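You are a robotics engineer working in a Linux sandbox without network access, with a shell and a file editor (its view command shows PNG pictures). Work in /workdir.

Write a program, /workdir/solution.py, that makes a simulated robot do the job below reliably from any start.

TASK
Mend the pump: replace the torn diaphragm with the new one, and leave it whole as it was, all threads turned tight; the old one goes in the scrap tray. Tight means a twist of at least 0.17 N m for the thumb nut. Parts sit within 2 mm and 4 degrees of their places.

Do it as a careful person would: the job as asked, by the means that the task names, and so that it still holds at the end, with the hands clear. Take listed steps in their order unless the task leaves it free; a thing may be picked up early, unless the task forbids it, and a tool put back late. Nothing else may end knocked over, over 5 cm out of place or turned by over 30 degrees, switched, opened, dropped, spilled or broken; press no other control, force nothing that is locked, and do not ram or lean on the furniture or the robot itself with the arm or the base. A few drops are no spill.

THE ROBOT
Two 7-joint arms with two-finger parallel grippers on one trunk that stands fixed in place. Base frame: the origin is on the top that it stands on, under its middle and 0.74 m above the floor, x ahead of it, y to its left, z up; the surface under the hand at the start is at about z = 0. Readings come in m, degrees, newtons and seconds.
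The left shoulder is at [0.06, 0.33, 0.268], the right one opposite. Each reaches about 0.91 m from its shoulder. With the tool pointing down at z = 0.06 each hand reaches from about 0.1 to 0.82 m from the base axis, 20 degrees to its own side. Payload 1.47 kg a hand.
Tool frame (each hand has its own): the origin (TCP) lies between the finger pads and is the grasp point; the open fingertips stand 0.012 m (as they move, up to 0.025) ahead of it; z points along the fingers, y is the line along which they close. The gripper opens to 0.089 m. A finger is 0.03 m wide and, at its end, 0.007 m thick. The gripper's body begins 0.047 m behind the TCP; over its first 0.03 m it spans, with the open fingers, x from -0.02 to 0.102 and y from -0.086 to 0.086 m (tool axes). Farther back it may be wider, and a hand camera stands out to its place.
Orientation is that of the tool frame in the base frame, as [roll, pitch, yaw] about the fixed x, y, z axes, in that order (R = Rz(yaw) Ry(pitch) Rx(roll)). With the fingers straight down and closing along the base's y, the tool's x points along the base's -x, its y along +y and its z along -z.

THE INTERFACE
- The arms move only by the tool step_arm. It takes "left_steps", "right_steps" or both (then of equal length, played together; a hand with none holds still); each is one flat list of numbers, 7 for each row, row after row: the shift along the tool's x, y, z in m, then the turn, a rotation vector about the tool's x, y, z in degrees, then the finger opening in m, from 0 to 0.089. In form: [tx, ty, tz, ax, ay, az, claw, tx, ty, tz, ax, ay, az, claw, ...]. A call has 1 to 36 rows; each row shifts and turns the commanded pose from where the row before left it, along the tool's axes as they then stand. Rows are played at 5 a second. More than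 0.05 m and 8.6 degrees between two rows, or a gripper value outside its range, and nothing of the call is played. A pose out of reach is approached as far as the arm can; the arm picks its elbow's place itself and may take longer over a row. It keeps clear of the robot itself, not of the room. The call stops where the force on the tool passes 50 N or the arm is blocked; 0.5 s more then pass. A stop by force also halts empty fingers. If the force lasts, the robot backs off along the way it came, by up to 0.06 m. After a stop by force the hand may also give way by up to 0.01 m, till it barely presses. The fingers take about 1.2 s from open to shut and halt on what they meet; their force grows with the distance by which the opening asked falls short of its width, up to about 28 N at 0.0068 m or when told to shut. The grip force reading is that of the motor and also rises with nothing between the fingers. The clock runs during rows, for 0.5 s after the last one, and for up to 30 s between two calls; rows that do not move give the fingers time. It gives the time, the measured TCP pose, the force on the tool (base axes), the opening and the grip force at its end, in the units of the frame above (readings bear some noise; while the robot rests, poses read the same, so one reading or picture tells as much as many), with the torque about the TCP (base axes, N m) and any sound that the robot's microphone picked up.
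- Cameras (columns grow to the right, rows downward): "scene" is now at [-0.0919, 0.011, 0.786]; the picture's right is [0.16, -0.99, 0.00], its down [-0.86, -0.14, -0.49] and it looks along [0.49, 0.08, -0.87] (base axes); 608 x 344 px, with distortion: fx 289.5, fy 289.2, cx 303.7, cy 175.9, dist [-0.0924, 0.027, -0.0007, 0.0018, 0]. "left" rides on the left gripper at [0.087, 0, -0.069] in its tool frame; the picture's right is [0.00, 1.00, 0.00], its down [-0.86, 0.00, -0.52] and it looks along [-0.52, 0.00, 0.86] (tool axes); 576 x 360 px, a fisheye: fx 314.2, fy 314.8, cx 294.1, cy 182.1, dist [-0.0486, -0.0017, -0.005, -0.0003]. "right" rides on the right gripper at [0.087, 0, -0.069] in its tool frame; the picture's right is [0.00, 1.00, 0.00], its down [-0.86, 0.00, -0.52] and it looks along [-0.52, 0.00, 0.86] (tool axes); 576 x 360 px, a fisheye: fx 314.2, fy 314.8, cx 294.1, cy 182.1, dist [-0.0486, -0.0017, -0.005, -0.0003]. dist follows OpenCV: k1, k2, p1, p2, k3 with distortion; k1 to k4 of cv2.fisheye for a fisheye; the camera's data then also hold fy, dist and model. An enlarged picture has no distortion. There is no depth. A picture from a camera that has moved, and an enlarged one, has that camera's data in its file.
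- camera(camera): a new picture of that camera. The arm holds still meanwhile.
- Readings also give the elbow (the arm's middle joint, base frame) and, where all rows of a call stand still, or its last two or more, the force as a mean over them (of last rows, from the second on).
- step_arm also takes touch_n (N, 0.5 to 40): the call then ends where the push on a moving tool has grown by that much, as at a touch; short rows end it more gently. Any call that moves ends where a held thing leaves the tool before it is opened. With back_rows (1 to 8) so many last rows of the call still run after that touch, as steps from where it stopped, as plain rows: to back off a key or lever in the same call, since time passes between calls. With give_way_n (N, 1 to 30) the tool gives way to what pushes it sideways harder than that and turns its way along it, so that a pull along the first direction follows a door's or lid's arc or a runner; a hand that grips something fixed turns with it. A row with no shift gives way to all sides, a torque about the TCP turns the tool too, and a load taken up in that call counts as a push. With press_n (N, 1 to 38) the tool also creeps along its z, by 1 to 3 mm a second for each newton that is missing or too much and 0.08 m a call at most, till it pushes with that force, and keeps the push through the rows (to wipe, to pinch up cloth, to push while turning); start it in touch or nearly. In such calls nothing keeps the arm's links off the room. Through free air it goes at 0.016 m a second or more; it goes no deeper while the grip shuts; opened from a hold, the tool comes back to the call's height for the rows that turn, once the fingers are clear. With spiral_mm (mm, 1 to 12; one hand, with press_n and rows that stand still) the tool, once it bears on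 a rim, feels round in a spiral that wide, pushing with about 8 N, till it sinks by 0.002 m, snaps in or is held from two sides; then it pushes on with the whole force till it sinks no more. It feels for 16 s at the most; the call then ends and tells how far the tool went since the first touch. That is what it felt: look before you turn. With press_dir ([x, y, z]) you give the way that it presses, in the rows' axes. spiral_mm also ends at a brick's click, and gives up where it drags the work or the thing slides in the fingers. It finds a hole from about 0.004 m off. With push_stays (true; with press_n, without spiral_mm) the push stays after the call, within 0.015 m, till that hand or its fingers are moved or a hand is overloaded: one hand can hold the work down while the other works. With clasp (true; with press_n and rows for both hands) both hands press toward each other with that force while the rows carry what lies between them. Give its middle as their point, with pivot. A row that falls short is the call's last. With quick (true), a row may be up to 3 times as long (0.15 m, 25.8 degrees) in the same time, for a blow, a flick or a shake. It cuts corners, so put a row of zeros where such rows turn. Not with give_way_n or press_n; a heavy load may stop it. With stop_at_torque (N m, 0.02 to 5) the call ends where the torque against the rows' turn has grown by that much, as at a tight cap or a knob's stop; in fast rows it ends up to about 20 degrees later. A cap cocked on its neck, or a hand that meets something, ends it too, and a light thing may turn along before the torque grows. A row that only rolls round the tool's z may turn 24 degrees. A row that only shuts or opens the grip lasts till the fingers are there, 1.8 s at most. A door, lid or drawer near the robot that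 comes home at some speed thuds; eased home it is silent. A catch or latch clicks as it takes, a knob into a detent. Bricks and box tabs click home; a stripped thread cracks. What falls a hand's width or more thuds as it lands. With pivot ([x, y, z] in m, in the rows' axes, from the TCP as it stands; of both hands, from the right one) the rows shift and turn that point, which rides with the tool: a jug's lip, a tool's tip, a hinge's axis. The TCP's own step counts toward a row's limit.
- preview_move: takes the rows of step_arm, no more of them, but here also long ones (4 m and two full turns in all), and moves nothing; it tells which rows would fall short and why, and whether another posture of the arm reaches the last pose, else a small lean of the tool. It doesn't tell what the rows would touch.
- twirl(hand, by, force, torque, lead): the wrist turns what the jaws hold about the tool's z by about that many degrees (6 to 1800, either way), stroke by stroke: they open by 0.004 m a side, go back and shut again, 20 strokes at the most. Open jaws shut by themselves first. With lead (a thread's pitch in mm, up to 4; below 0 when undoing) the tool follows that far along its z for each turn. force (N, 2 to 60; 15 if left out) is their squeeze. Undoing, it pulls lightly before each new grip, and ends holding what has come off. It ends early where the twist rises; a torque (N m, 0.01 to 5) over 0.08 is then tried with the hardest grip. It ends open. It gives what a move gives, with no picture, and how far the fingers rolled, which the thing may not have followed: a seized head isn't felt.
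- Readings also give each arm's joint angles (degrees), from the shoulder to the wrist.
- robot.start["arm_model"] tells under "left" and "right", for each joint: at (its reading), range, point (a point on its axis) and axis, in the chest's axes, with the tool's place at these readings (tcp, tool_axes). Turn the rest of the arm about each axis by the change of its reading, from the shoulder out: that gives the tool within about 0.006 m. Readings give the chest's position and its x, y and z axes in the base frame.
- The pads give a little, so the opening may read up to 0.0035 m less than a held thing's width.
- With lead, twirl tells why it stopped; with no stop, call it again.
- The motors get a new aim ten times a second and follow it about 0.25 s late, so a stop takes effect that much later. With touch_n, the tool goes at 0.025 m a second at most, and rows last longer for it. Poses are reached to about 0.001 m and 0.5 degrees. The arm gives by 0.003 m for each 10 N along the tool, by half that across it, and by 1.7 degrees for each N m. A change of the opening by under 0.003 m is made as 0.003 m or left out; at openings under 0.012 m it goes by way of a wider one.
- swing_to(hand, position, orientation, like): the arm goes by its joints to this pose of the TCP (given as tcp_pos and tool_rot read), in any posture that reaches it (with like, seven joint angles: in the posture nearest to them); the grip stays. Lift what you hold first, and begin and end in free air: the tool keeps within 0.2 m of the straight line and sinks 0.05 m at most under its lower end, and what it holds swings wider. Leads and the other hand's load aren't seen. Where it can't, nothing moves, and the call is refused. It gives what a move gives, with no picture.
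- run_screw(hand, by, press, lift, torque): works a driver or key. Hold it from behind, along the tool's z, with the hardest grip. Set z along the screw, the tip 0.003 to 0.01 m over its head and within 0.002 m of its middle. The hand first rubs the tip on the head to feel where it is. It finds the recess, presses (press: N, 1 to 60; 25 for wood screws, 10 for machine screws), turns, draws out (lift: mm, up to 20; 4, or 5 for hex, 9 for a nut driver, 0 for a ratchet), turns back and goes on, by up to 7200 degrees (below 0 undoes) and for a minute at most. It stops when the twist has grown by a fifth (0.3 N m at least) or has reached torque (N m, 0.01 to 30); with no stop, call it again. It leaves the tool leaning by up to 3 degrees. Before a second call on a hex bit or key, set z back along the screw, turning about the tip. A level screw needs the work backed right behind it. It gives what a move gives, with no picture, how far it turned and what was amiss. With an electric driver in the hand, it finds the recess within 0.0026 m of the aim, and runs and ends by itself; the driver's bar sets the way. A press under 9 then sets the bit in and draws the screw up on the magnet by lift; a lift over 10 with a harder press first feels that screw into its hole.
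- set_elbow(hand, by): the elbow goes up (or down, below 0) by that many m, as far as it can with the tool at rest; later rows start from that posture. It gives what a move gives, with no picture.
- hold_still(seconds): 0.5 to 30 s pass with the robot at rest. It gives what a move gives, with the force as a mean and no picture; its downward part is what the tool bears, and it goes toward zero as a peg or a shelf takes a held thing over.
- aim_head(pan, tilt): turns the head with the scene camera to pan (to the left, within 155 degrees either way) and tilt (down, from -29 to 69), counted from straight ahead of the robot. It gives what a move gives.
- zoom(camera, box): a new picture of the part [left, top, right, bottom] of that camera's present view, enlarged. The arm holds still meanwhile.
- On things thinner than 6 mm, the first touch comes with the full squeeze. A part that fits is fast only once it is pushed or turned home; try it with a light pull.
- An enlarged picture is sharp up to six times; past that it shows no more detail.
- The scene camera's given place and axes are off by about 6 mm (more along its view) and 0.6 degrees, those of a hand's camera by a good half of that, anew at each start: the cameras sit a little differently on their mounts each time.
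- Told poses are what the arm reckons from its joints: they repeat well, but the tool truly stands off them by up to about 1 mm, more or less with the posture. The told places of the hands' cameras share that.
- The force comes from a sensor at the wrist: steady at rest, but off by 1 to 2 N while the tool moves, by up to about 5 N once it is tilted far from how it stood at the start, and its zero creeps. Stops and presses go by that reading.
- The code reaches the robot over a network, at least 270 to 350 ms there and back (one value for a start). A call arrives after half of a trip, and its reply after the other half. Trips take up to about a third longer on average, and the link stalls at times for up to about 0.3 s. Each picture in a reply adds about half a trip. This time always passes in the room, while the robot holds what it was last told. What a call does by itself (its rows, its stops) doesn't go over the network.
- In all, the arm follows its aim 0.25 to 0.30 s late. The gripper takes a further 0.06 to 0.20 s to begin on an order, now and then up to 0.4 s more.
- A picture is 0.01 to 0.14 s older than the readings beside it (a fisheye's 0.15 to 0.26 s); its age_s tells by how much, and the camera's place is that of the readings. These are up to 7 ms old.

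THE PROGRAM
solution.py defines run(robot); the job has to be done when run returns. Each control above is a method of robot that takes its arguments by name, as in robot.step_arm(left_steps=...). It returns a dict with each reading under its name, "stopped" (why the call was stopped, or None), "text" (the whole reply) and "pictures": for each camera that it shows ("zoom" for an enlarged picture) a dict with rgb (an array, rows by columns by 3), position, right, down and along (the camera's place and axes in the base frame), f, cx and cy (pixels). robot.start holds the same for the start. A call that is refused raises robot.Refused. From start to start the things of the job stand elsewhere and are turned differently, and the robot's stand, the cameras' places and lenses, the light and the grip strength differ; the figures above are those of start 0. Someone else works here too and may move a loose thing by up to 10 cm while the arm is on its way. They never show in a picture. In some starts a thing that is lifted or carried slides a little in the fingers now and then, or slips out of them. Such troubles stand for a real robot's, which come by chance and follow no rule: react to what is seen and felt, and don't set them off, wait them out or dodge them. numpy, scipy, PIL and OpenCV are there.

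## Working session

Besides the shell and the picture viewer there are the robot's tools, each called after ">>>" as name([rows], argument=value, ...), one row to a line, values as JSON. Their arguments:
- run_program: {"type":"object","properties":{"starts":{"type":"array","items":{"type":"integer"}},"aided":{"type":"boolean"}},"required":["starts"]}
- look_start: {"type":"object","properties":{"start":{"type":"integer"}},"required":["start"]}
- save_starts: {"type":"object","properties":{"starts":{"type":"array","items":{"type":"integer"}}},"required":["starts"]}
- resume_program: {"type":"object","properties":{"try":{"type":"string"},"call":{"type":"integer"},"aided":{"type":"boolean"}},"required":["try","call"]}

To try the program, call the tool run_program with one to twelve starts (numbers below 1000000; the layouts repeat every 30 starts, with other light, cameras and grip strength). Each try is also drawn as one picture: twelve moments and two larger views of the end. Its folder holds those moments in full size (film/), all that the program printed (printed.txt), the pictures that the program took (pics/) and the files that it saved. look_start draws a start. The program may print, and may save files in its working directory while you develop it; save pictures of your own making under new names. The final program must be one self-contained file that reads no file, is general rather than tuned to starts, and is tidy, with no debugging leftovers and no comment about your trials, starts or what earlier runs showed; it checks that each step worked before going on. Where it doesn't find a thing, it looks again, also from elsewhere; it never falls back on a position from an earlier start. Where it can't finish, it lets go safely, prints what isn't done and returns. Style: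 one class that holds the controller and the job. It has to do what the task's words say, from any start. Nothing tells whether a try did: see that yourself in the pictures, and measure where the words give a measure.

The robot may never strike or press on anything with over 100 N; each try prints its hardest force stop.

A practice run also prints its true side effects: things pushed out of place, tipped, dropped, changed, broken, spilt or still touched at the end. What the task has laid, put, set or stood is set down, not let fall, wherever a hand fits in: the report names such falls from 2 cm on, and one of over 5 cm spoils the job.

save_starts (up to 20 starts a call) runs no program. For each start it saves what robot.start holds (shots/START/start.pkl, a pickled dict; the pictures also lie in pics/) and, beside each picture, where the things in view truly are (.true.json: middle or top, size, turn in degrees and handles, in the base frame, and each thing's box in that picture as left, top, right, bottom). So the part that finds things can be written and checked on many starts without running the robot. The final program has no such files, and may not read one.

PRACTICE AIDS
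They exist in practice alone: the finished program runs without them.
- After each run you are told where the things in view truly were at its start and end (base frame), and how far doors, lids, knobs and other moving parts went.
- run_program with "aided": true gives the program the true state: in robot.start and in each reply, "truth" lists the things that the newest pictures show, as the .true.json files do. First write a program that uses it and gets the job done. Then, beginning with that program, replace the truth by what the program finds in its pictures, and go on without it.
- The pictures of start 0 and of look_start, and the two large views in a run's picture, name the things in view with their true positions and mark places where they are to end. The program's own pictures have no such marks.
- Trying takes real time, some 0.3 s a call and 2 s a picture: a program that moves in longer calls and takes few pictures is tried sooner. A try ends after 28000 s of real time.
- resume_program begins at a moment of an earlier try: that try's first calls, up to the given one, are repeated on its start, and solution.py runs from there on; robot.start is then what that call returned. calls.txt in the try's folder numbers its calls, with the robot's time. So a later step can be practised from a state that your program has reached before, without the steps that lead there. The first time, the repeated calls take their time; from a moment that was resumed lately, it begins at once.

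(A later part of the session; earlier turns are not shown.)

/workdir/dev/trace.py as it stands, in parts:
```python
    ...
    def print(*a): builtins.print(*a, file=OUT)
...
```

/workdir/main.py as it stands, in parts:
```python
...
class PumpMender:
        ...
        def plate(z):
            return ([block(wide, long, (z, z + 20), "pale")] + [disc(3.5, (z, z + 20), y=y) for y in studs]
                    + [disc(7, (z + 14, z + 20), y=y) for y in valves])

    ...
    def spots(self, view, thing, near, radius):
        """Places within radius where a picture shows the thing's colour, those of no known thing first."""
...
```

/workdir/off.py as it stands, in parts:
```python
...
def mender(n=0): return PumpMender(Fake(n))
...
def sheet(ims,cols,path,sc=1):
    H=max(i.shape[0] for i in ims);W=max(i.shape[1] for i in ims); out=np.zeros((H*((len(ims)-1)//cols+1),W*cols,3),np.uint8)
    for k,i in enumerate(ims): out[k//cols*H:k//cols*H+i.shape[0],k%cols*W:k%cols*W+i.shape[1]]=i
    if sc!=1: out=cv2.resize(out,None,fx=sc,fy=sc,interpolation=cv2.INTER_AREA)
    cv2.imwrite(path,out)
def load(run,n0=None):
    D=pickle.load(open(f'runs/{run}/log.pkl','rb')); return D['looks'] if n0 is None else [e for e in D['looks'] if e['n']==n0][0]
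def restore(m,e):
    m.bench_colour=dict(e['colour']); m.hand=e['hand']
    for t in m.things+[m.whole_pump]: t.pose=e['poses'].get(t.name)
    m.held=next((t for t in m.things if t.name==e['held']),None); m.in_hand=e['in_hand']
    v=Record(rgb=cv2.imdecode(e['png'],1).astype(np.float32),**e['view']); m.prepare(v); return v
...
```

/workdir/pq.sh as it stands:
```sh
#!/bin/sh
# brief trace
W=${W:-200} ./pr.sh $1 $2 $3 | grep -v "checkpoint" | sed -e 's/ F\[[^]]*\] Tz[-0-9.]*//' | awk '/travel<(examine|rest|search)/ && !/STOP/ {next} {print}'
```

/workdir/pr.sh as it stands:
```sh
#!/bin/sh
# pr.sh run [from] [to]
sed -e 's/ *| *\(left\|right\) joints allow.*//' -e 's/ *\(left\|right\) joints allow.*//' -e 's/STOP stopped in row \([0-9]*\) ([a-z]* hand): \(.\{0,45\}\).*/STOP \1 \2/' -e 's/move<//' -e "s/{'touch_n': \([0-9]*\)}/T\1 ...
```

```bash
cd /workdir && cat dev/trace.py && cat build.py && cat off.py && ls runs/031_start42 && cat runs/031_start42/printed.txt | tail -30
```

```text
def _trace():
    import pickle, sys, time, base64, zlib
    np.set_printoptions(precision=4, suppress=True, linewidth=250)
    C = PumpMender
    import builtins
    OUT = open('trace.txt', 'w', buffering=1)
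    def print(*a): builtins.print(*a, file=OUT)
    def both(*a): builtins.print(*a); print('###', *a)
    globals()['print'] = both
    LOG = []; CHECK = {}
    RES = pickle.loads(zlib.decompress(base64.b64decode(RESUME))) if RESUME else None
    N = [RES['n'] if RES else 0]; STEP = [0]; M = []
    chaos = Record(rng=None, left=None, seen=set())
    def short(T): return '(%.1f %.1f %.1f y%.1f t%.1f)' % (*(T[:3, 3] * 1e3), yaw_of(T), np.degrees(np.arccos(np.clip(T[2, 2], -1, 1))))
    def stack():
        f = sys._getframe(2); names = []
        while f:
            if f.f_code.co_name not in ('play', 'call', 'f', 'g', 'run', 'stack', 'chain', '<module>', '_real_run', 'look_at', 'move', 'goes_to', '<genexpr>'): names.append(f.f_code.co_name)
            if f.f_code.co_name == 'run': break
            f = f.f_back
        return names
    def chain(): return '<'.join(stack()[:3])
    class Spy:
        def __init__(s, robot): s._r = robot; s.start = dict(robot.start); s.Refused = robot.Refused; s.truth = None; s.pic = None
        def __getattr__(s, name):
            def f(**k):
                m = M[0]
                if name == 'step_arm' and m.held is not None and CHAOS and STEP[0] not in chaos.seen and stack()[0] in ('travel', 'lift') and stack()[1] in ('carry_over', 'draw_off'):
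                    key = m.hand + '_steps'; rows = np.array(k[key]).reshape(-1, 7)
                    if chaos.left is None:
                        chaos.left = chaos.rng.uniform(*CHAOS.get('way', (0.03, 0.2))) if chaos.rng.random() < CHAOS.get(STEP[0], CHAOS.get('p', 0)) else 9
                    way = np.cumsum(norm(rows[:, :3], axis=1))
                    if way[-1] > chaos.left:
                        chaos.seen.add(STEP[0]); i = int(np.argmax(way > chaos.left)); rows = rows[:i + 1]
                        rows[i, :6] *= 1 - (way[i] - chaos.left) / norm(rows[i, :3])
                        N[0] += 3; s._r.step_arm(**{key: rows.ravel().tolist()})
                        s._r.step_arm(**{key: [0] * 6 + [min(m.held_gap + 0.012, 0.089)]})
                        r = dict(s._r.step_arm(**{key: [0] * 7})); r['stopped'] = 'CHAOS'
                        both('CHAOS drop of', m.held.name, 'in step', STEP[0], 'at call', N[0])
                        return r
                    chaos.left -= way[-1]
                N[0] += 1
                r = getattr(s._r, name)(**k)
                if name == 'zoom': s.truth = r.get('truth'); s.pic = r['pictures']['zoom']['rgb']
                if name == 'preview_move' and 'short' in r['text']: print('   preview:', r['text'][:200].replace('\n', ' '))
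                return r
            return f
    FIELDS = ('hand', 'opening', 'mount', 'scene_shift', 'bench_colour', 'pump_for', 'clutter', 'usual_joints', 'in_hand', 'held_gap', 'clearness')
    def checkpoint(self):
        CHECK[N[0]] = zlib.compress(pickle.dumps(dict(n=N[0], step=STEP[0], fields={k: getattr(self, k) for k in FIELDS}, held=self.held and self.held.name, seen=chaos.seen,
            things={t.name: (t.pose, t.lost) for t in self.things + [self.whole_pump]}, state={k: v for k, v in self.state.items() if k not in ('pictures', 'arm_model', 'truth')},
            lens={c: {k: (np.zeros_like(v) if k == 'rgb' else v) for k, v in p.items()} for c, p in self.robot.start['pictures'].items()})))
        print('    checkpoint', N[0], 'step', STEP[0])
    init = C.__init__
    def __init__(self, robot):
        spy = Spy(robot); M.append(self)
        chaos.rng = np.random.default_rng([int(abs(x) * 1e4) for x in robot.start['left_tcp_pos']] + [CHAOS.get('seed', 0)])
        if RES: spy.start.update(RES['state']); spy.start['pictures'] = RES['lens']
        init(self, spy)
        if RES:
            for k, v in RES['fields'].items(): setattr(self, k, v)
            for t in self.things + [self.whole_pump]:
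                t.pose, t.lost = RES['things'][t.name]
                if t.name == RES['held']: self.held = t
            chaos.seen = RES['seen']
    C.__init__ = __init__
    plan = C.plan
    def f(self):
        def step(k, action):
            def g(*a):
                if RES and k < RES['step'] or k > LAST: return
                STEP[0] = k; chaos.left = None; print('=== step', k); checkpoint(self)
                if HOOK: HOOK(self, k, short)
                action(*a)
            return g
        return [(name, step(k, action), a) for k, (name, action, a) in enumerate(plan(self))]
    C.plan = f
    for name in ('search', 'set_right', 'hand_over'):
        def make(real):
            def g(self, *a): checkpoint(self); return real(self, *a)
            return g
        setattr(C, name, make(getattr(C, name)))
    call = C.call
    def f(self, control, **k):
        st = call(self, control, **k); r = self.state; h = self.hand
        if control != 'hold_still':
            more = [l for l in r['text'].split('\n') if not l.startswith(('left_', 'right_', 'chest', 'head', 'clock', 'stopped'))]
            T = self.tool()
            print('%3d %6.1f %s %s (%.1f %.1f %.1f y%.1f t%.1f) F%s Tz%.2f g%.1f/%.0f w%.0f %s %s %s' % (N[0], r['clock'], h[0], chain(), *T[:3, 3] * 1e3, heading_of(T), norm(lean_of(T)), r[h + '_wrist_force'], r[h + '_wrist_torque'][2], r[h + '_finger_gap'] * 1e3, r[h + '_grasp_force'], self.wind(), {a: b for a, b in k.items() if 'steps' not in a} or '', ('STOP ' + st[:150] if st else '') + (' J%s E%.2f' % (np.rint(r[h + '_joint angles']).astype(int).tolist(), r[h + '_elbow'][2]) if self.cramped() or control == 'swing_to' or 'hand_over' in stack() else ''), ' | '.join(l for l in more if 'joints allow' not in l)[:300]))
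        return st
    C.call = f
    look = C.look
    def g(self, *a, **k):
        v = look(self, *a, **k); v.n = N[0]
        tr = [t for t in self.robot.truth or [] if 'centre' in t and any(w in t['name'] for w in ('thumb', 'diaph', 'valve', 'pump head', 'scrap'))]
        LOG.append(dict(n=N[0], who=chain(), args=a, png=cv2.imencode('.png', self.robot.pic)[1], truth=tr, colour=dict(self.bench_colour), hand=self.hand,
                        view={x: getattr(v, x) for x in ('camera', 'pose', 'tool', 'gap', 'f', 'centre')},
                        lost=[t.name for t in self.things if t.lost], poses={t.name: t.pose for t in self.things + [self.whole_pump]}, held=self.held and self.held.name, in_hand=self.in_hand))
        print('%3d look %s' % (N[0], chain()), ' '.join('%s(%d %d %d y%d t%d)' % (t['name'][:9].replace(' ', '_'), *np.rint(np.array(t['centre']) * 1e3), t['yaw'], t['tilt']) for t in tr if norm(np.array(t['centre'][:2]) - a[0][:2]) < a[1] + 0.01))
        return v
    C.look = g
    def wrap_(name, show):
        real = getattr(C, name)
        def f(self, *a, **k):
            t0 = time.process_time(); r = real(self, *a, **k); print('      %s %s [%.1fs]' % (name, show(self, r, *a), time.process_time() - t0)); return r
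        setattr(C, name, f)
    wrap_('home_in', lambda s, r, v, t, p, *_: '%s %s -> %s a=%.2f' % (t.name, short(p), short(r[0]), r[1]))
    wrap_('find', lambda s, r, v, t, *_: '%s %s %s' % (t.name, r, short(t.pose) if r else ''))
    wrap_('recognise', lambda s, r, v, t, near, *_: '%s views %d near %s %s %s' % (t.name, len(v), (near * 1e3).round(), r, (short(t.pose), (apply(t.pose, t.middle)[0] * 1e3).round()) if r else ''))
    wrap_('grips', lambda s, r, t, *_: '%s %d ' % (t.name, len(r)) + ' '.join('%s%s %s c=%.2f' % (g.handle.side, '*' * int(g.plain), short(g.tool), g.cost) for g in r[:2]))
    wrap_('hold', lambda s, r, *_: 'in_hand ' + short(s.in_hand) + ' c=%.2f' % s.clearness)
    wrap_('check_hold', lambda s, r, *_: '%s in_hand %s a=%.2f' % (r, short(s.in_hand), s.clearness))
    wrap_('survey', lambda s, r: 'pump ' + short(s.whole_pump.pose) + ' mount %s' % (s.mount[s.hand][:3, 3] * 1e3))
    wrap_('free_place', lambda s, r, *_: short(r))
    wrap_('lower_onto', lambda s, r, *_: '%.1f mm' % (r * 1e3))
    real_run = C.run
    def f(self):
        try: real_run(self)
        except Exception:
            import traceback; both(traceback.format_exc())
        finally: pickle.dump(dict(looks=LOG, clutter=self.clutter, checks=CHECK), open('log.pkl', 'wb'))
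    C.run = f


_trace()
"""build.py [resume=RUN:N] [chaos=DICT] [last=K] [hook=FILE]"""
import sys,pickle,base64
o=dict(a.split('=',1) for a in sys.argv[1:])
res=''
if 'resume' in o:
    run,n=o['resume'].split(':'); res=base64.b64encode(pickle.load(open(f'runs/{run}/log.pkl','rb'))['checks'][int(n)]).decode()
open('solution.py','w').write(open('main.py').read()+f"\n\nRESUME={res!r}\nCHAOS={o.get('chaos','{}')}\nLAST={o.get('last',99)}\nHOOK=None\n"+(open(o['hook']).read() if 'hook' in o else '')+open('dev/trace.py').read())
"""offline helpers"""
import pickle,json,glob,time,numpy as np,cv2
from main import *
np.set_printoptions(precision=4,suppress=True,linewidth=220)
class Fake:
    class Refused(Exception): pass
    def __init__(s,n): s.start=pickle.load(open(f'shots/{n%30}/start.pkl','rb'))
def mender(n=0): return PumpMender(Fake(n))
def mkview(m,pic,cam,pose=None,tool=None,gap=0.088):
    v=Record(camera=cam,pose=pose if pose is not None else m.told_pose(pic),tool=tool if tool is not None else np.eye(4),gap=gap,rgb=pic['rgb'].astype(np.float32),f=pic['f'],centre=np.array([pic['cx'],pic['cy']]))
    m.prepare(v); return v
def overlay(m,v,things,sc=1,mask=True):
    im=v.rgb[...,::-1].astype(np.uint8).copy()
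    if sc!=1: im=cv2.resize(im,None,fx=sc,fy=sc,interpolation=cv2.INTER_CUBIC)
    if mask:
        c,_=cv2.findContours(cv2.resize(v.hidden,im.shape[1::-1]).astype(np.uint8),cv2.RETR_LIST,cv2.CHAIN_APPROX_SIMPLE); cv2.drawContours(im,c,-1,(255,0,255),1)
    for k,(t,pose) in enumerate(things):
        seen=inv(v.pose)@pose; e,n=m.visible_edges(v,t,seen)
        if len(e)==0: continue
        for x,y in ((m.project(v,apply(seen,e))+.5)*sc-.5).round().astype(int): cv2.rectangle(im,(x,y),(x+(sc>1),y+(sc>1)),[(0,255,0),(255,255,0),(0,0,255)][k%3],-1)
    return im
def sheet(ims,cols,path,sc=1):
    H=max(i.shape[0] for i in ims);W=max(i.shape[1] for i in ims); out=np.zeros((H*((len(ims)-1)//cols+1),W*cols,3),np.uint8)
    for k,i in enumerate(ims): out[k//cols*H:k//cols*H+i.shape[0],k%cols*W:k%cols*W+i.shape[1]]=i
    if sc!=1: out=cv2.resize(out,None,fx=sc,fy=sc,interpolation=cv2.INTER_AREA)
    cv2.imwrite(path,out)
def load(run,n0=None):
    D=pickle.load(open(f'runs/{run}/log.pkl','rb')); return D['looks'] if n0 is None else [e for e in D['looks'] if e['n']==n0][0]
def restore(m,e):
    m.bench_colour=dict(e['colour']); m.hand=e['hand']
    for t in m.things+[m.whole_pump]: t.pose=e['poses'].get(t.name)
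    m.held=next((t for t in m.things if t.name==e['held']),None); m.in_hand=e['in_hand']
    v=Record(rgb=cv2.imdecode(e['png'],1).astype(np.float32),**e['view']); m.prepare(v); return v
def label(im,t): cv2.putText(im,t,(4,16),0,0.55,(0,255,255),2); return im
calls.txt
film
film.png
log.pkl
pics
printed.txt
solution.py
trace.txt
The first thumb nut has left the fingers.
CHAOS drop of new diaphragm in step 6 at call 262
The new diaphragm has left the fingers.
Stopped: could not find the new diaphragm. Not done: fit the new diaphragm; fit the valve plate; fit the pump head; screw on the first thumb nut; screw on the second thumb nut
```

```bash
cd /workdir && W=230 ./pq.sh 031_start42 250 420 | head -120
```

```text
250  574.1 l travel<hover<take_from_bench (146.2 -24.4 149.3 y-14.7 t0.6) g31.4/0 w58   
251  575.6 l travel<hover<take_from_bench (145.1 -22.5 64.5 y-15.0 t0.3) g31.4/0 w61   
253 look take_from_bench<take<bring new_diaph(147 -24 7 y39 t0)
      home_in new diaphragm (146.3 -23.7 0.0 y0.0 t0.0) -> (146.3 -24.0 0.0 y0.0 t0.0) a=0.56 [0.0s]
      home_in new diaphragm (162.1 -26.3 0.0 y0.0 t0.0) -> (159.3 -26.7 0.0 y0.0 t0.0) a=0.14 [0.0s]
      home_in new diaphragm (159.5 -42.1 0.0 y0.0 t0.0) -> (155.4 -37.8 0.0 y0.0 t0.0) a=0.14 [0.0s]
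      find new diaphragm True (146.3 -24.0 0.0 y0.0 t0.0) [0.1s]
254  578.9 l reach_down<take_from_bench<take (146.5 -24.6 64.9 y-15.0 t0.2) g31.4/0 w61   
255  581.8 l reach_down<take_from_bench<take (146.2 -23.8 31.1 y-15.0 t0.2) g31.4/0 w63 T5  
256  583.6 l jaws<grasp<take_from_bench (146.2 -24.0 31.1 y-15.0 t0.2) g15.5/27 w63   
258 look take_from_bench<take<bring new_diaph(146 -24 7 y39 t0)
      home_in new diaphragm (146.3 -24.0 0.0 y0.0 t0.0) -> (146.4 -24.3 0.0 y0.0 t0.0) a=0.46 [0.0s]
      hold in_hand (0.2 0.1 31.1 y-15.0 t179.8) c=0.46 [0.0s]
259  587.5 l travel<carry_over<line_up (146.5 -23.6 150.0 y-15.0 t0.1) g15.5/28 w57   
### CHAOS drop of new diaphragm in step 6 at call 262
262  591.9 l travel<carry_over<line_up (150.5 -26.2 149.6 y-17.5 t0.2) g0.0/22 w54  STOP CHAOS 
### The new diaphragm has left the fingers.
263  593.6 l jaws<let_go<still_held (150.5 -26.2 149.6 y-17.5 t0.2) g31.8/0 w54   
264  595.5 l travel<likely_places<search (150.3 -26.1 251.4 y-17.5 t0.2) g31.8/0 w54   
265  597.4 l jaws<travel<likely_places (150.3 -26.3 251.0 y-17.5 t0.2) g88.8/0 w54   
266  598.5 l travel<likely_places<search (179.0 -27.0 249.8 y-17.5 t0.2) g88.8/0 w50   
268 look likely_places<search<take new_diaph(152 -24 7 y41 t0) valve_pla(165 76 10 y30 t0) pump_valv(155 70 22 y30 t0)
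272 look examine<search<take new_diaph(152 -24 7 y41 t0)
276 look likely_places<search<take new_diaph(152 -24 7 y41 t0) valve_pla(165 76 10 y30 t0) pump_head(380 147 9 y-120 t0) pump_valv(155 70 22 y30 t0) pump_valv(175 82 22 y30 t0) thumb_nut(284 113 8 y-51 t0) thumb_nut(248 52 8 y-53 
277  618.4 l travel<likely_places<search (178.6 -27.0 246.5 y10.1 t0.4) g88.8/0 w76   
278  619.5 l travel<likely_places<search (179.8 -26.5 250.1 y10.1 t0.4) g88.8/0 w76   
280 look likely_places<search<take new_diaph(152 -24 7 y41 t0) valve_pla(165 76 10 y30 t0) pump_valv(155 70 22 y30 t0) pump_valv(175 82 22 y30 t0) thumb_nut(284 113 8 y-51 t0) thumb_nut(248 52 8 y-53 t0) torn_diap(315 -223 11 y180
281  626.1 l travel<likely_places<search (178.9 -27.1 250.4 y-109.6 t0.2) g88.8/0 w-39   
283 look likely_places<search<take new_diaph(152 -24 7 y41 t0) valve_pla(165 76 10 y30 t0) pump_valv(155 70 22 y30 t0) pump_valv(175 82 22 y30 t0) thumb_nut(284 113 8 y-51 t0) thumb_nut(248 52 8 y-53 t0) torn_diap(315 -223 11 y180
286 look likely_places<search<take new_diaph(152 -24 7 y41 t0) valve_pla(165 76 10 y30 t0) pump_head(380 147 9 y-120 t0) pump_valv(155 70 22 y30 t0) pump_valv(175 82 22 y30 t0) thumb_nut(284 113 8 y-51 t0) thumb_nut(248 52 8 y-53 
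287  639.2 l travel<likely_places<search (177.0 -26.7 248.6 y-110.1 t0.3) g88.8/0 w-39   
289 look likely_places<search<take new_diaph(152 -24 7 y41 t0) valve_pla(165 76 10 y30 t0) pump_head(380 147 9 y-120 t0) pump_valv(155 70 22 y30 t0) pump_valv(175 82 22 y30 t0) thumb_nut(284 113 8 y-51 t0) thumb_nut(248 52 8 y-53 
### Stopped: could not find the new diaphragm. Not done: fit the new diaphragm; fit the valve plate; fit the pump head; screw on the first thumb nut; screw on the second thumb nut
290  642.8 l jaws<give_up (176.9 -26.7 248.6 y-110.0 t0.3) g88.8/0 w-39   
```

```bash
cd /workdir && cat cl.py && cat rec2.py && W=230 ./pr.sh 031_start42 266 276
```

```text
from off import *
import sys
ims=[]
for a in sys.argv[1:]:
    run,*pts=a.split(':'); D=pickle.load(open(f'runs/{run}/log.pkl','rb')); m=mender(); e=D['looks'][0]; v=restore(m,e)
    g=np.dstack([BENCH,np.zeros(BENCH.shape[:2])]); im=m.sample(v.rgb,m.project(v,apply(inv(v.pose),g)))[...,::-1].astype(np.uint8).copy()
    c=D['clutter']; im[c>0.1]=im[c>0.1]*0.6+(0,0,100); k=(c>0)&(c<0.1); im[k]=im[k]*0.6+(100,0,0)
    for p in pts:
        r,cc=m.cells(np.array(p.split(','),float)*MM); cv2.circle(im,(int(cc),int(r)),5,(0,255,0),1)
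    ims.append(label(np.ascontiguousarray(im.transpose(1,0,2)[::-1,::-1]),run))
sheet(ims,2,'pics/a.png',1.6)
from rec import *
m=mender(); ims=[]
pre=[a for a in sys.argv[1:] if ':' not in a]; want=[a for a in sys.argv[1:] if ':' in a]
W=[]; real=m.weigh
def spy(*a): r=real(*a); W.append(r); return r
m.weigh=spy
for c in cases(runs(*pre)):
    if want and f'{c.run[9:]}:{c.n}' not in want: continue
    views,thing=setup(m,c); m.clutter=pickle.load(open(f'runs/{c.run}/log.pkl','rb'))['clutter']; W.clear(); t0=time.time()
    for t in m.things: t.lost=t.name in c.es[-1].get('lost',())
    ok=m.recognise(views,thing,c.near); o=sorted(W,key=lambda e:-e[1]); o=o[:1]+[e for e in o[1:] if e[0][:3,2]@o[0][0][:3,2]<0.9][:1]
    print(c.run[9:],c.n,c.name[:12],len(views),ts(c.truth),ok,ps(thing,thing.pose) if ok else '',' | '.join('s%.2f %s'%(s,ps(thing,p)) for p,s in o),'%.0fs'%(time.time()-t0),flush=True)
    if want:
        for v in (views+views)[:4]: ims.append(label(overlay(m,v,[(thing,o[0][0])] if o else []),f'{c.run[9:]}:{c.n}'))
if ims: sheet(ims,4,'pics/a.png',0.6)
266  598.5 l travel<likely_places<search (179.0 -27.0 249.8 y-17.5 t0.2) F[0.4, -0.3, -0.4] Tz0.04 g88.8/0 w50   
268 look likely_places<search<take new_diaph(152 -24 7 y41 t0) valve_pla(165 76 10 y30 t0) pump_valv(155 70 22 y30 t0)
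269  602.5 l travel<examine<search (158.2 -27.0 249.5 y-22.9 t0.0) F[0.6, -0.2, -0.6] Tz0.04 g88.8/0 w48   
270  604.2 l travel<examine<search (157.4 -26.1 150.2 y-23.4 t0.4) F[0.6, -0.1, -0.4] Tz0.04 g88.8/0 w48   
272 look examine<search<take new_diaph(152 -24 7 y41 t0)
273  608.0 l travel<rest<likely_places (157.6 -25.9 249.7 y-23.4 t0.2) F[0.5, 0.0, -0.8] Tz0.04 g88.8/0 w47   
274  612.4 l travel<rest<likely_places (328.2 420.6 350.8 y-109.8 t0.3) F[0.6, -0.2, -0.5] Tz0.05 g88.8/0 w-76   
276 look likely_places<search<take new_diaph(152 -24 7 y41 t0) valve_pla(165 76 10 y30 t0) pump_head(380 147 9 y-120 t0) pump_valv(155 70 22 y30 t0) pump_valv(175 82 22 y30 t0) thumb_nut(284 113 8 y-51 t0) thumb_nut(248 52 8 y-53 
```

```bash
cd /workdir && python cl.py 031_start42:152,-24 031_start35:290,-143 031_start38:256,133 031_start41 && python o3.py 2>&1 | tail -1; cat o3.py
```

```text
ValueError: max() iterable argument is empty
from off import *
import sys
m=mender(); ims=[]
for a in sys.argv[1:]:
    run,ns=a.split(':')
    for n in ns.split(','):
        e=load(run,int(n)); v=restore(m,e)
        L=[(m.held,v.tool@m.in_hand)] if m.held else []
        L+=[(t,t.pose) for t in m.things if t.pose is not None and t is not m.held and norm(t.pose[:2,3]-e['args'][0][:2])<0.02 and abs(t.pose[2,3]+t.height/2-e['args'][0][2])<0.012]
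        ims.append(label(overlay(m,v,L),f'{run[4:]} {n} {e["who"][:22]}'))
sheet(ims,min(4,len(ims)),'pics/a.png',0.8 if len(ims)>3 else 1)
```

View /workdir/pics/a.png

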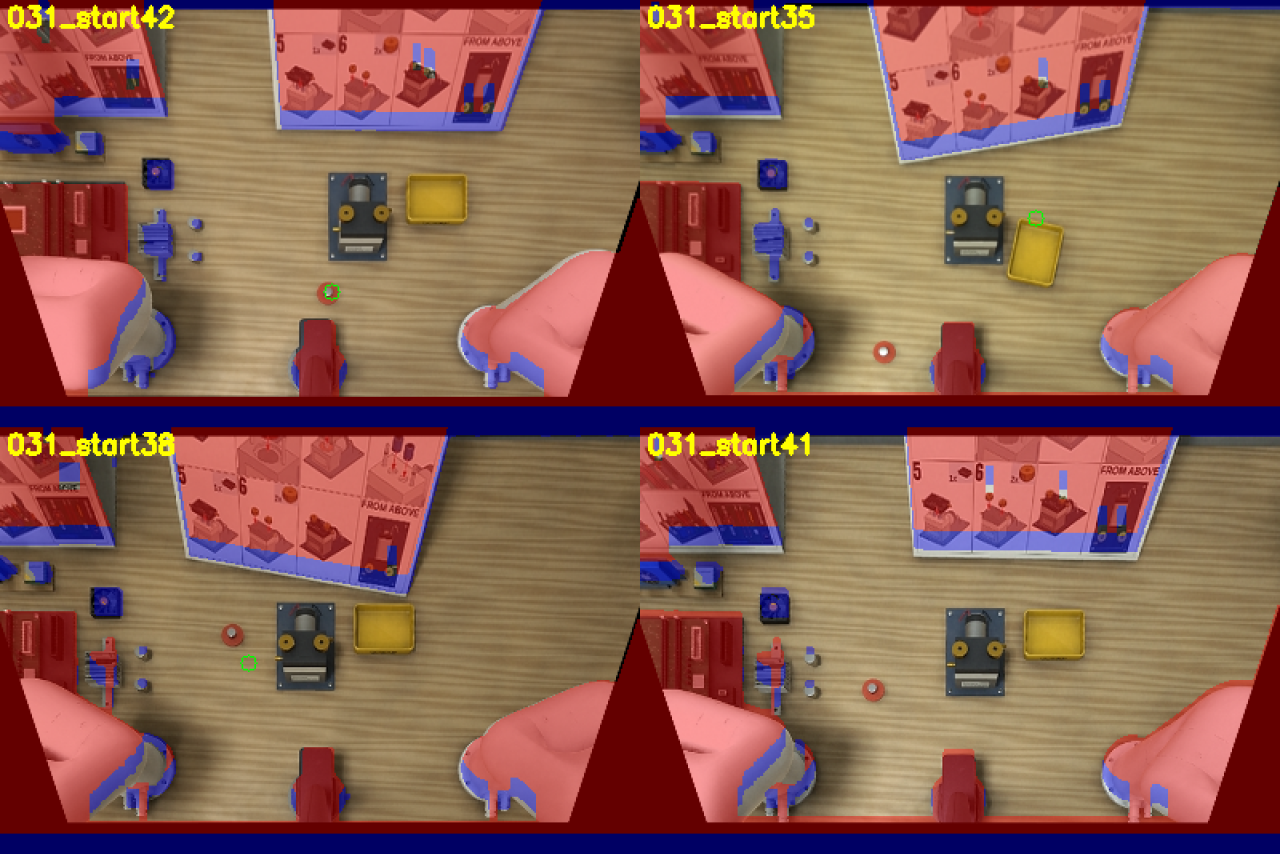

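```bash
cd /workdir && for r in 35 40 41 38; do echo == $r; cat runs/031_start$r/printed.txt | cut -c1-150; done; grep -n "CHAOS" runs/031_start35/trace.txt | cut -c1-100
```

```text
== 35
CHAOS drop of second thumb nut in step 2 at call 121
The second thumb nut has left the fingers.
Stopped: could not take the second thumb nut. Not done: take off the second thumb nut; take off the pump head; take off the valve plate; lay the torn 
== 40
CHAOS drop of valve plate in step 4 at call 149
The valve plate has left the fingers.
CHAOS drop of torn diaphragm in step 5 at call 192
The torn diaphragm has left the fingers.
Stopped: could not find the torn diaphragm. Not done: lay the torn diaphragm in the tray; fit the new diaphragm; fit the valve plate; fit the pump hea
== 41
CHAOS drop of valve plate in step 4 at call 148
The valve plate has left the fingers.
Stopped: could not find the valve plate. Not done: take off the valve plate; lay the torn diaphragm in the tray; fit the new diaphragm; fit the valve 
== 38
CHAOS drop of new diaphragm in step 6 at call 207
The new diaphragm has left the fingers.
CHAOS drop of valve plate in step 7 at call 262
The valve plate has left the fingers.
The first valve has slid in the fingers.
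The first valve has slid in the fingers.
Stopped: no hand can get at the second valve. Not done: fit the pump head; screw on the first thumb nut; screw on the second thumb nut
139:### CHAOS drop of second thumb nut in step 2 at call 121
140:121  272.2 l travel<carry_over<put_on_bench (290.5 -93.7 149.7 y0.4 t0.3) F[0.2, 0.1, -0.2] Tz0.
```

```bash
cd /workdir && W=250 ./pq.sh 031_start35 119 260 | sed -e 's/pump_[a-z]*([^)]*)//g' -e 's/valve_pla([^)]*)//g' -e 's/[a-z]*_diaph*([^)]*)//g'| head -70
```

```text
121  272.2 l travel<carry_over<put_on_bench (290.5 -93.7 149.7 y0.4 t0.3) g0.0/23 w64  STOP CHAOS 
### The second thumb nut has left the fingers.
122  274.0 l jaws<let_go<still_held (290.5 -93.7 149.7 y0.4 t0.3) g39.9/0 w64   
123  275.9 l travel<likely_places<search (289.4 -94.1 250.4 y0.4 t0.3) g39.9/0 w62   
124  277.8 l jaws<travel<likely_places (289.4 -93.8 249.8 y0.4 t0.4) g88.9/0 w62   
126 look likely_places<search<take   thumb_nut(298 -143 12 y-6 t90) scrap_tra(216 -161 11 y153 t0)
130 look examine<search<take thumb_nut(298 -143 12 y-6 t90)
133 look examine<search<take thumb_nut(298 -143 12 y-6 t90)
136 look examine<search<take thumb_nut(298 -143 12 y-6 t90)
139 look examine<search<take thumb_nut(298 -143 12 y-6 t90)
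      recognise second thumb nut views 4 near [ 296. -147.    8.] True ('(298.5 -135.7 12.5 y105.0 t90.0)', array([ 298., -143.,   12.])) [7.5s]
      grips second thumb nut 29 above (297.5 -145.6 31.4 y-95.8 t180.0) c=6.63 above (297.5 -145.6 36.9 y-95.8 t180.0) c=6.93 [0.6s]
141  313.0 l jaws<travel<hover (295.9 -147.3 150.1 y152.0 t0.2) g39.9/0 w-129   
142  316.9 l travel<hover<set_right (297.2 -144.7 149.9 y-95.8 t0.3) g39.9/0 w-24   
143  318.4 l travel<hover<set_right (297.7 -146.2 64.7 y-95.9 t0.0) g39.9/0 w-20   
144  319.4 l reach_down<set_right<take (297.7 -146.2 64.7 y-95.9 t0.1) g39.9/0 w-20   
145  321.8 l reach_down<set_right<take (297.9 -146.1 46.4 y-95.9 t0.1) g39.9/0 w-19 T5 STOP 7 the force on the tool changed by as much as w
146  323.0 l lift<reach_down<set_right (297.7 -145.0 64.2 y-95.9 t0.1) g39.9/0 w-20   
147  324.0 l jaws<let_go<take (297.6 -145.3 64.3 y-95.9 t0.1) g39.9/0 w-20   
148  326.3 l travel<likely_places<search (297.9 -145.1 250.3 y-95.9 t0.1) g39.9/0 w-27   
149  328.2 l jaws<travel<likely_places (297.5 -145.8 249.9 y-95.9 t0.1) g88.9/0 w-27   
150  329.2 l travel<likely_places<search (298.7 -134.6 249.3 y-95.9 t0.1) g88.9/0 w-28   
152 look likely_places<search<take thumb_nut(298 -143 12 y-6 t90) scrap_tra(216 -161 11 y153 t0)
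156 look examine<search<take thumb_nut(298 -143 12 y-6 t90)
159 look examine<search<take thumb_nut(298 -143 12 y-6 t90)
162 look examine<search<take thumb_nut(298 -143 12 y-6 t90)
165 look examine<search<take thumb_nut(298 -143 12 y-6 t90)
      recognise second thumb nut views 4 near [ 299. -144.    8.] True ('(298.4 -135.4 12.5 y66.5 t90.1)', array([ 298., -143.,   12.])) [8.2s]
      grips second thumb nut 29 above (297.3 -145.4 31.4 y-96.2 t179.9) c=6.63 above (297.3 -145.4 36.9 y-96.2 t179.9) c=6.93 [0.6s]
167  367.6 l jaws<travel<hover (299.0 -144.2 149.5 y149.3 t0.3) g40.3/0 w-126   
168  371.9 l travel<hover<set_right (296.3 -153.7 150.1 y-96.1 t20.1) g40.3/0 w-15   
169  373.4 l travel<hover<set_right (295.9 -154.4 68.2 y-96.2 t20.1) g40.3/0 w-12   
170  374.6 l reach_down<set_right<take (297.3 -153.0 67.9 y-96.3 t20.0) g40.3/0 w-12   
171  377.0 l reach_down<set_right<take (295.3 -153.7 45.8 y-96.3 t20.1) g40.3/0 w-11 T5 STOP 8 the force on the tool changed by as much as w
172  378.3 l lift<reach_down<set_right (296.6 -153.8 68.8 y-96.2 t20.1) g40.3/0 w-12   
173  379.3 l jaws<let_go<take (296.3 -153.9 68.5 y-96.3 t20.1) g40.3/0 w-12   
174  381.6 l travel<likely_places<search (296.5 -153.5 249.0 y-96.3 t20.1) g40.3/0 w-18   
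175  383.4 l jaws<travel<likely_places (296.6 -153.7 249.4 y-96.3 t20.1) g88.9/0 w-18   
176  384.9 l travel<likely_places<search (296.4 -153.4 251.0 y-96.4 t0.2) g88.9/0 w-26   
177  386.0 l travel<likely_places<search (298.5 -135.0 248.5 y-95.9 t0.3) g88.9/0 w-28   
179 look likely_places<search<take thumb_nut(298 -143 12 y-6 t90) scrap_tra(216 -161 11 y153 t0)
183 look examine<search<take thumb_nut(298 -143 12 y-6 t90)
186 look examine<search<take thumb_nut(298 -143 12 y-6 t90)
189 look examine<search<take thumb_nut(298 -143 12 y-6 t90)
192 look examine<search<take thumb_nut(298 -143 12 y-6 t90)
      recognise second thumb nut views 4 near [ 299. -144.    8.] True ('(298.7 -135.7 12.5 y64.3 t90.1)', array([ 298., -143.,   12.])) [7.0s]
      grips second thumb nut 29 above (297.6 -145.7 31.4 y-96.0 t179.9) c=6.63 above (297.6 -145.7 36.9 y-96.0 t179.9) c=6.93 [0.5s]
194  422.8 l jaws<travel<hover (298.7 -143.9 150.1 y147.6 t0.1) g39.5/0 w-125   
195  427.1 l travel<hover<set_right (302.8 -150.7 150.8 y-97.6 t18.1) g39.5/0 w-25   
196  428.5 l travel<hover<set_right (303.1 -150.7 72.3 y-97.3 t18.4) g39.5/0 w-24   
197  429.6 l reach_down<set_right<take (303.5 -150.9 72.2 y-97.2 t17.9) g39.5/0 w-23   
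198  432.6 l reach_down<set_right<take (304.4 -150.8 42.1 y-97.3 t17.7) g39.5/0 w-23 T5 STOP 10 the force on the tool changed by as much as w
199  433.9 l lift<reach_down<set_right (303.3 -150.9 72.4 y-97.3 t17.6) g39.5/0 w-24   
200  435.0 l jaws<let_go<take (303.2 -150.8 72.0 y-97.2 t17.7) g39.5/0 w-24   
201  437.1 l travel<likely_places<search (303.3 -150.8 250.0 y-97.4 t17.6) g39.5/0 w-25   
202  439.0 l jaws<travel<likely_places (303.7 -150.8 249.8 y-97.2 t17.7) g88.9/0 w-25   
203  440.7 l travel<likely_places<search (299.0 -134.7 250.0 y-97.3 t0.2) g88.9/0 w-28   
205 look likely_places<search<take thumb_nut(298 -143 12 y-6 t90) scrap_tra(216 -161 11 y153 t0)
209 look examine<search<take thumb_nut(298 -143 12 y-6 t90)
212 look examine<search<take thumb_nut(298 -143 12 y-6 t90)
215 look examine<search<take thumb_nut(298 -143 12 y-6 t90)
218 look examine<search<take thumb_nut(298 -143 12 y-6 t90)
      recognise second thumb nut views 4 near [ 299. -144.    8.] True ('(298.6 -135.4 12.5 y62.3 t90.2)', array([ 298., -143.,   13.])) [8.0s]
      grips second thumb nut 30 above (297.5 -145.5 31.4 y-96.0 t179.7) c=6.63 above (297.5 -145.5 36.9 y-96.0 t179.7) c=6.93 [0.6s]
220  478.8 l jaws<travel<hover (298.3 -144.1 150.2 y143.5 t0.1) g39.5/0 w-125   
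221  483.3 l travel<hover<set_right (299.1 -137.3 150.1 y-96.2 t19.7) g39.5/0 w-30   
222  485.1 l travel<hover<set_right (298.0 -136.1 67.8 y-96.1 t19.9) g39.5/0 w-23   
223  486.2 l reach_down<set_right<take (298.9 -138.0 67.7 y-96.1 t19.9) g39.5/0 w-23   
224  488.9 l reach_down<set_right<take (298.5 -137.7 44.5 y-96.0 t19.9) g39.5/0 w-21 T5 STOP 9 the force on the tool changed by as much as w
225  490.1 l lift<reach_down<set_right (297.5 -137.2 67.0 y-96.1 t19.9) g39.5/0 w-23   
```

```bash
cd /workdir && python o3.py 031_start35:126,130,133,136
```

```text
(no output)
```

View /workdir/pics/a.png

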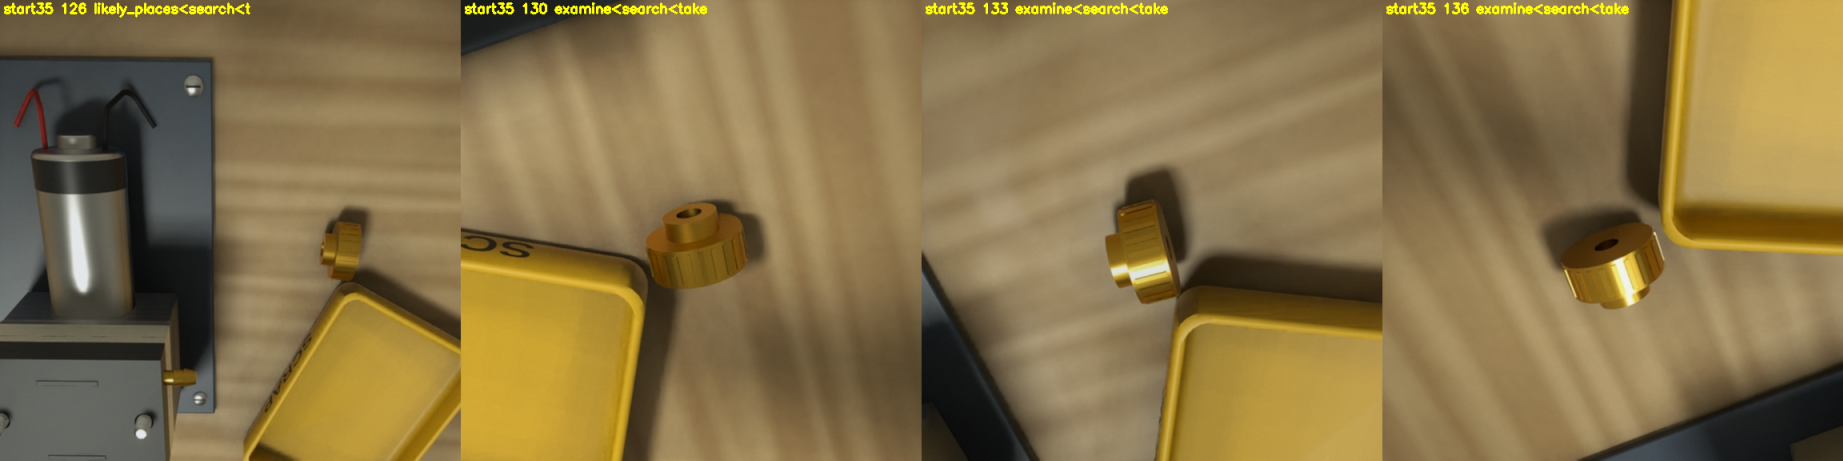

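```bash
cd /workdir && W=250 ./pq.sh 031_start40 190 260 | sed -e 's/pump_[a-z]*([^)]*)//g' -e 's/valve_pla([^)]*)//g' -e 's/thumb_nut([^)]*)//g'| grep -v "travel<likely" | head -30;  W=250 ./pq.sh 031_start41 146 260 | sed -e 's/pump_head([^)]*)//g' -e 's/thumb_nut([^)]*)//g'| grep -v "travel<likely" | head -40
```

```text
192  422.4 r lift<draw_off<take_from_pump (298.1 -79.1 118.1 y90.1 t0.2) g0.0/24 w42 T10 STOP CHAOS 
### The torn diaphragm has left the fingers.
193  424.3 r jaws<let_go<still_held (298.1 -79.1 118.1 y90.2 t0.2) g32.0/0 w42   
194  425.3 r jaws<let_go<take (298.2 -79.1 118.1 y90.2 t0.2) g32.0/0 w42   
199 look examine<search<take torn_diap(298 -80 53 y-90 t0)
202 look examine<search<take torn_diap(298 -80 53 y-90 t0)
205 look examine<search<take torn_diap(298 -80 53 y-90 t0)
208 look examine<search<take torn_diap(298 -80 53 y-90 t0)
      recognise torn diaphragm views 4 near [298. -79.  60.] False  [5.9s]
211 look likely_places<search<take  torn_diap(298 -80 53 y-90 t0)
215 look examine<search<take  
218 look examine<search<take  
221 look examine<search<take  
224 look examine<search<take  
      recognise torn diaphragm views 4 near [230. -45.   7.] False  [5.2s]
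228 look likely_places<search<take new_diaph(293 128 7 y-47 t0)       torn_diap(298 -8
232 look examine<search<take 
235 look examine<search<take 
238 look examine<search<take 
241 look examine<search<take 
      recognise torn diaphragm views 4 near [ 290. -213.    7.] False  [2.7s]
244 look examine<search<take 
250 look examine<search<take 
254 look likely_places<search<take new_diaph(293 128 7 y-47 t0)       torn_diap(298 -8
258 look examine<search<take torn_diap(298 -80 53 y-90 t0)
148  336.3 r travel<carry_over<put_on_bench (232.8 -11.0 149.4 y89.9 t0.1) g0.0/23 w22  STOP CHAOS 
### The valve plate has left the fingers.
149  338.4 r jaws<let_go<still_held (232.6 -10.8 149.2 y89.9 t0.1) g74.0/0 w22   
153 look likely_places<search<take 
157 look examine<search<take 
160 look examine<search<take 
163 look examine<search<take 
166 look examine<search<take 
      recognise valve plate views 4 near [248. -18.  60.] False  [12.6s]
170 look likely_places<search<take 
174 look likely_places<search<take 
178 look examine<search<take 
181 look examine<search<take 
184 look examine<search<take 
187 look examine<search<take 
      recognise valve plate views 4 near [227.  81.  10.] False  [11.2s]
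190 look examine<search<take 
193 look examine<search<take 
      recognise valve plate views 2 near [155.  96.  10.] False  [7.2s]
197 look likely_places<search<take 
200 look likely_places<search<take 
203 look likely_places<search<take 
### Stopped: could not find the valve plate. Not done: take off the valve plate; lay the torn diaphragm in the tray; fit the new diaphragm; fit the valve plate; fit the pump head; screw on the first thumb nut; screw on the second thumb nut
205  484.0 r jaws<give_up (329.1 -419.1 349.2 y109.9 t0.2) g88.7/0 w58   
```

```bash
cd /workdir && python o3.py 031_start40:199,202 031_start41:153,157,160,170,174,197
```

```text
(no output)
```

View /workdir/pics/a.png

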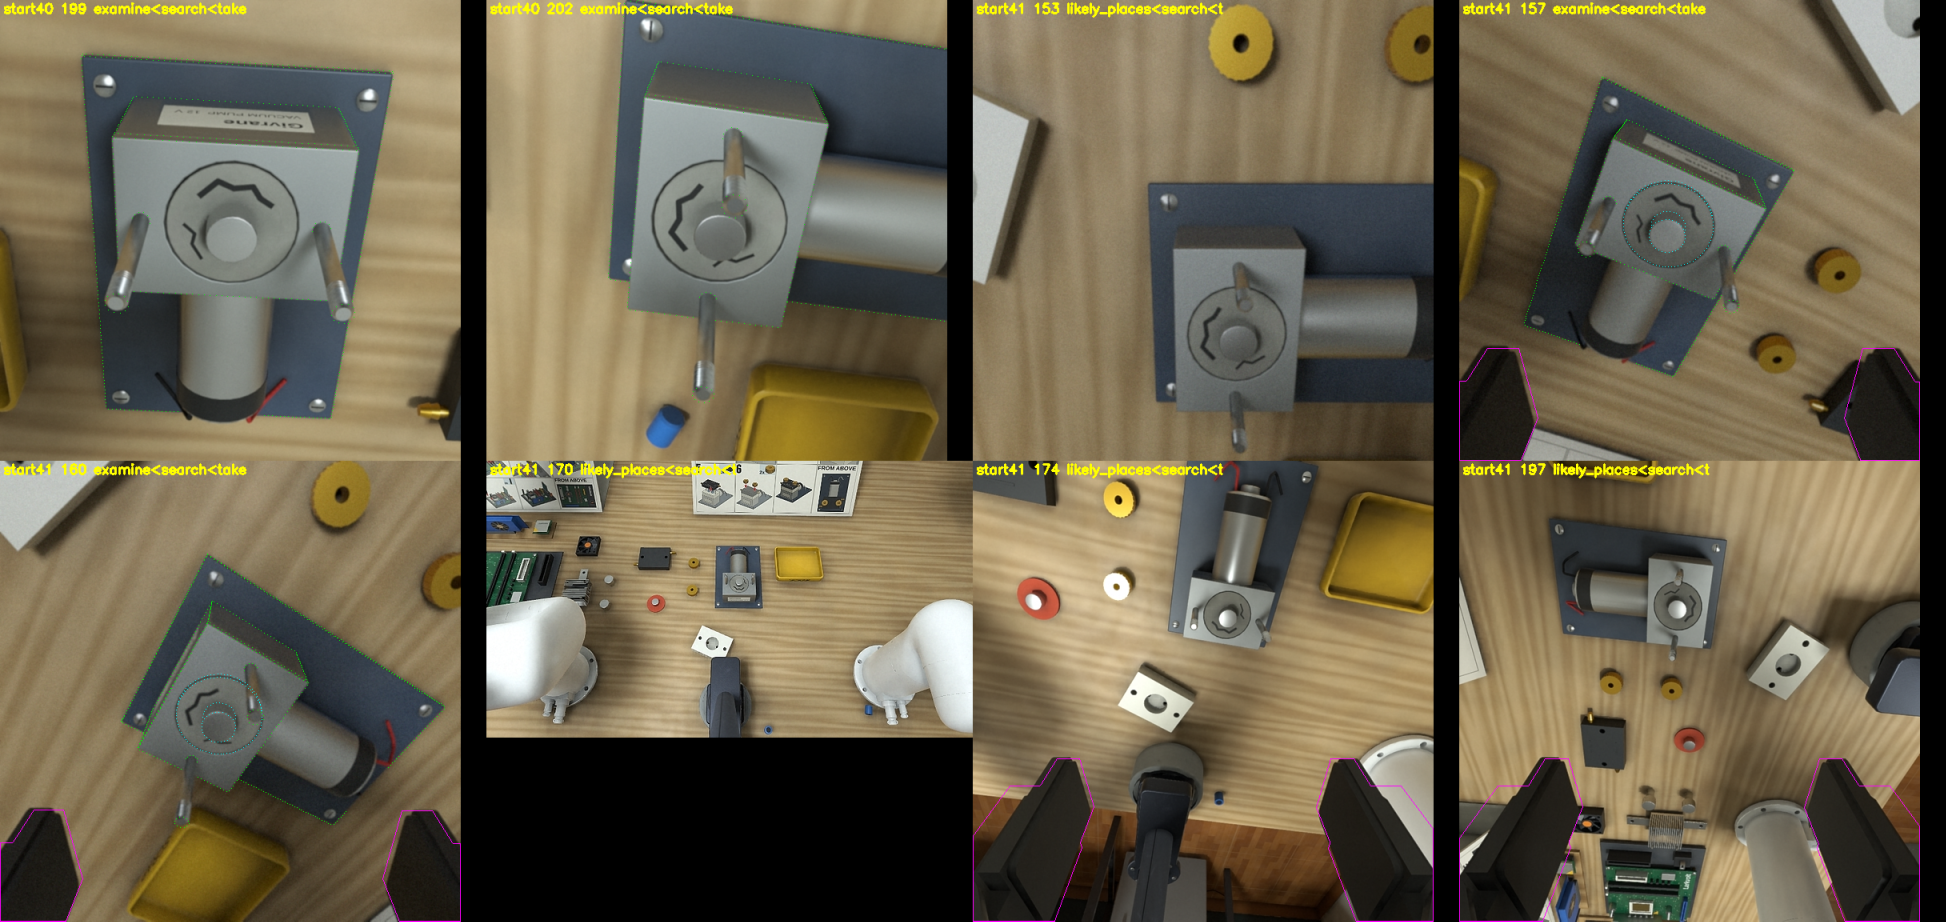

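```bash
cd /workdir && cat rec.py | head -40; python rec2.py 031_start40 40:208 2>&1 | cut -c1-250
cat > t6.py <<'E'
from off import *
m=mender(); D=pickle.load(open('runs/031_start41/log.pkl','rb')); m.clutter=D['clutter']; ims=[]
for n in (170,174,197,200,203):
    e=load('031_start41',n); v=restore(m,e); m.plate.lost=True
    print(n,e['args'][1],[(p*1e3).round().tolist() for p in islice(m.spots(v,m.plate,e['args'][0],e['args'][1]),4)])
    ims.append(cv2.cvtColor((v.colours['pale']*255).astype(np.uint8),cv2.COLOR_GRAY2BGR))
sheet(ims[:3],3,'pics/a.png',0.6)
E
python t6.py
```

```text
from off import *
import re,sys
KIND={'torn diaphragm':'torn diaphragm','new diaphragm':'new diaphragm','valve plate':'valve plate','pump head':'pump head','first thumb nut':'thumb nut','second thumb nut':'thumb nut','first valve':'pump valve','second valve':'pump valve','scrap tray':'scrap tray'}
def cases(runs):
    for run in runs:
        L=load(run); last=0; D={e['n']:e for e in L}; ns=[]
        for l in open(f'runs/{run}/trace.txt'):
            g=re.match(r'\s*(\d+) look examine',l)
            if g: ns.append(int(g[1]))
            g=re.match(r'\s*recognise (.*) views (\d+) near .*?\] (\w+)',l)
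            if g:
                es=[D[n] for n in ns[-int(g[2]):]]; near=es[0]['args'][0]
                tr=[t for e in es for t in e['truth'] if t['name']==KIND[g[1]] and norm(np.array(t['centre'][:2])-near[:2])<0.05]
                tr.sort(key=lambda t:norm(np.array(t['centre'][:2])-near[:2]))
                yield Record(run=run,name=g[1],es=es,near=near,truth=tr[0] if tr else None,was=g[3],n=es[-1]['n'])
def setup(m,c):
    views=[restore(m,e) for e in c.es]; return views,next(t for t in m.things if t.name==c.name)
def ts(t): return 'none' if t is None else '(%d %d %d y%d t%d)'%(*np.rint(np.array(t['centre'])*1e3),t['yaw'],t['tilt'])
def ps(t,p): return '(%.0f %.0f %.0f y%.0f t%.0f)'%(*apply(p,t.middle)[0]*1e3,yaw_of(p),tilt_of(p))
def runs(*pre): return [r[5:] for p in pre for r in sorted(glob.glob(f'runs/{p}*'))]
if __name__=='__main__':
    for c in cases(runs('024')): print(c.run,c.n,c.name,len(c.es),(c.near*1e3).round(),ts(c.truth),c.was)
40 208 torn diaphra 4 (298 -80 53 y-90 t0) False  s0.00 (302 -104 67 y-100 t45) | s0.00 (275 -95 54 y180 t45) 6s
170 0.33 [[125.0, 30.0, 10.0], [251.0, -21.0, 60.0], [17.0, 90.0, 10.0], [317.0, -6.0, 14.0]]
174 0.25 [[122.0, 39.0, 10.0], [227.0, 81.0, 10.0], [155.0, 96.0, 10.0], [266.0, -15.0, 56.0]]
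197 0.25 [[122.0, 33.0, 10.0], [245.0, -33.0, 70.0], [122.0, -33.0, 10.0], [308.0, -12.0, 55.0]]
200 0.45 [[125.0, 30.0, 10.0], [62.0, 321.0, 10.0], [200.0, 375.0, 10.0], [158.0, 324.0, 10.0]]
203 0.35 [[122.0, 33.0, 10.0], [536.0, 102.0, 10.0], [122.0, -33.0, 10.0], [242.0, -33.0, 70.0]]
```

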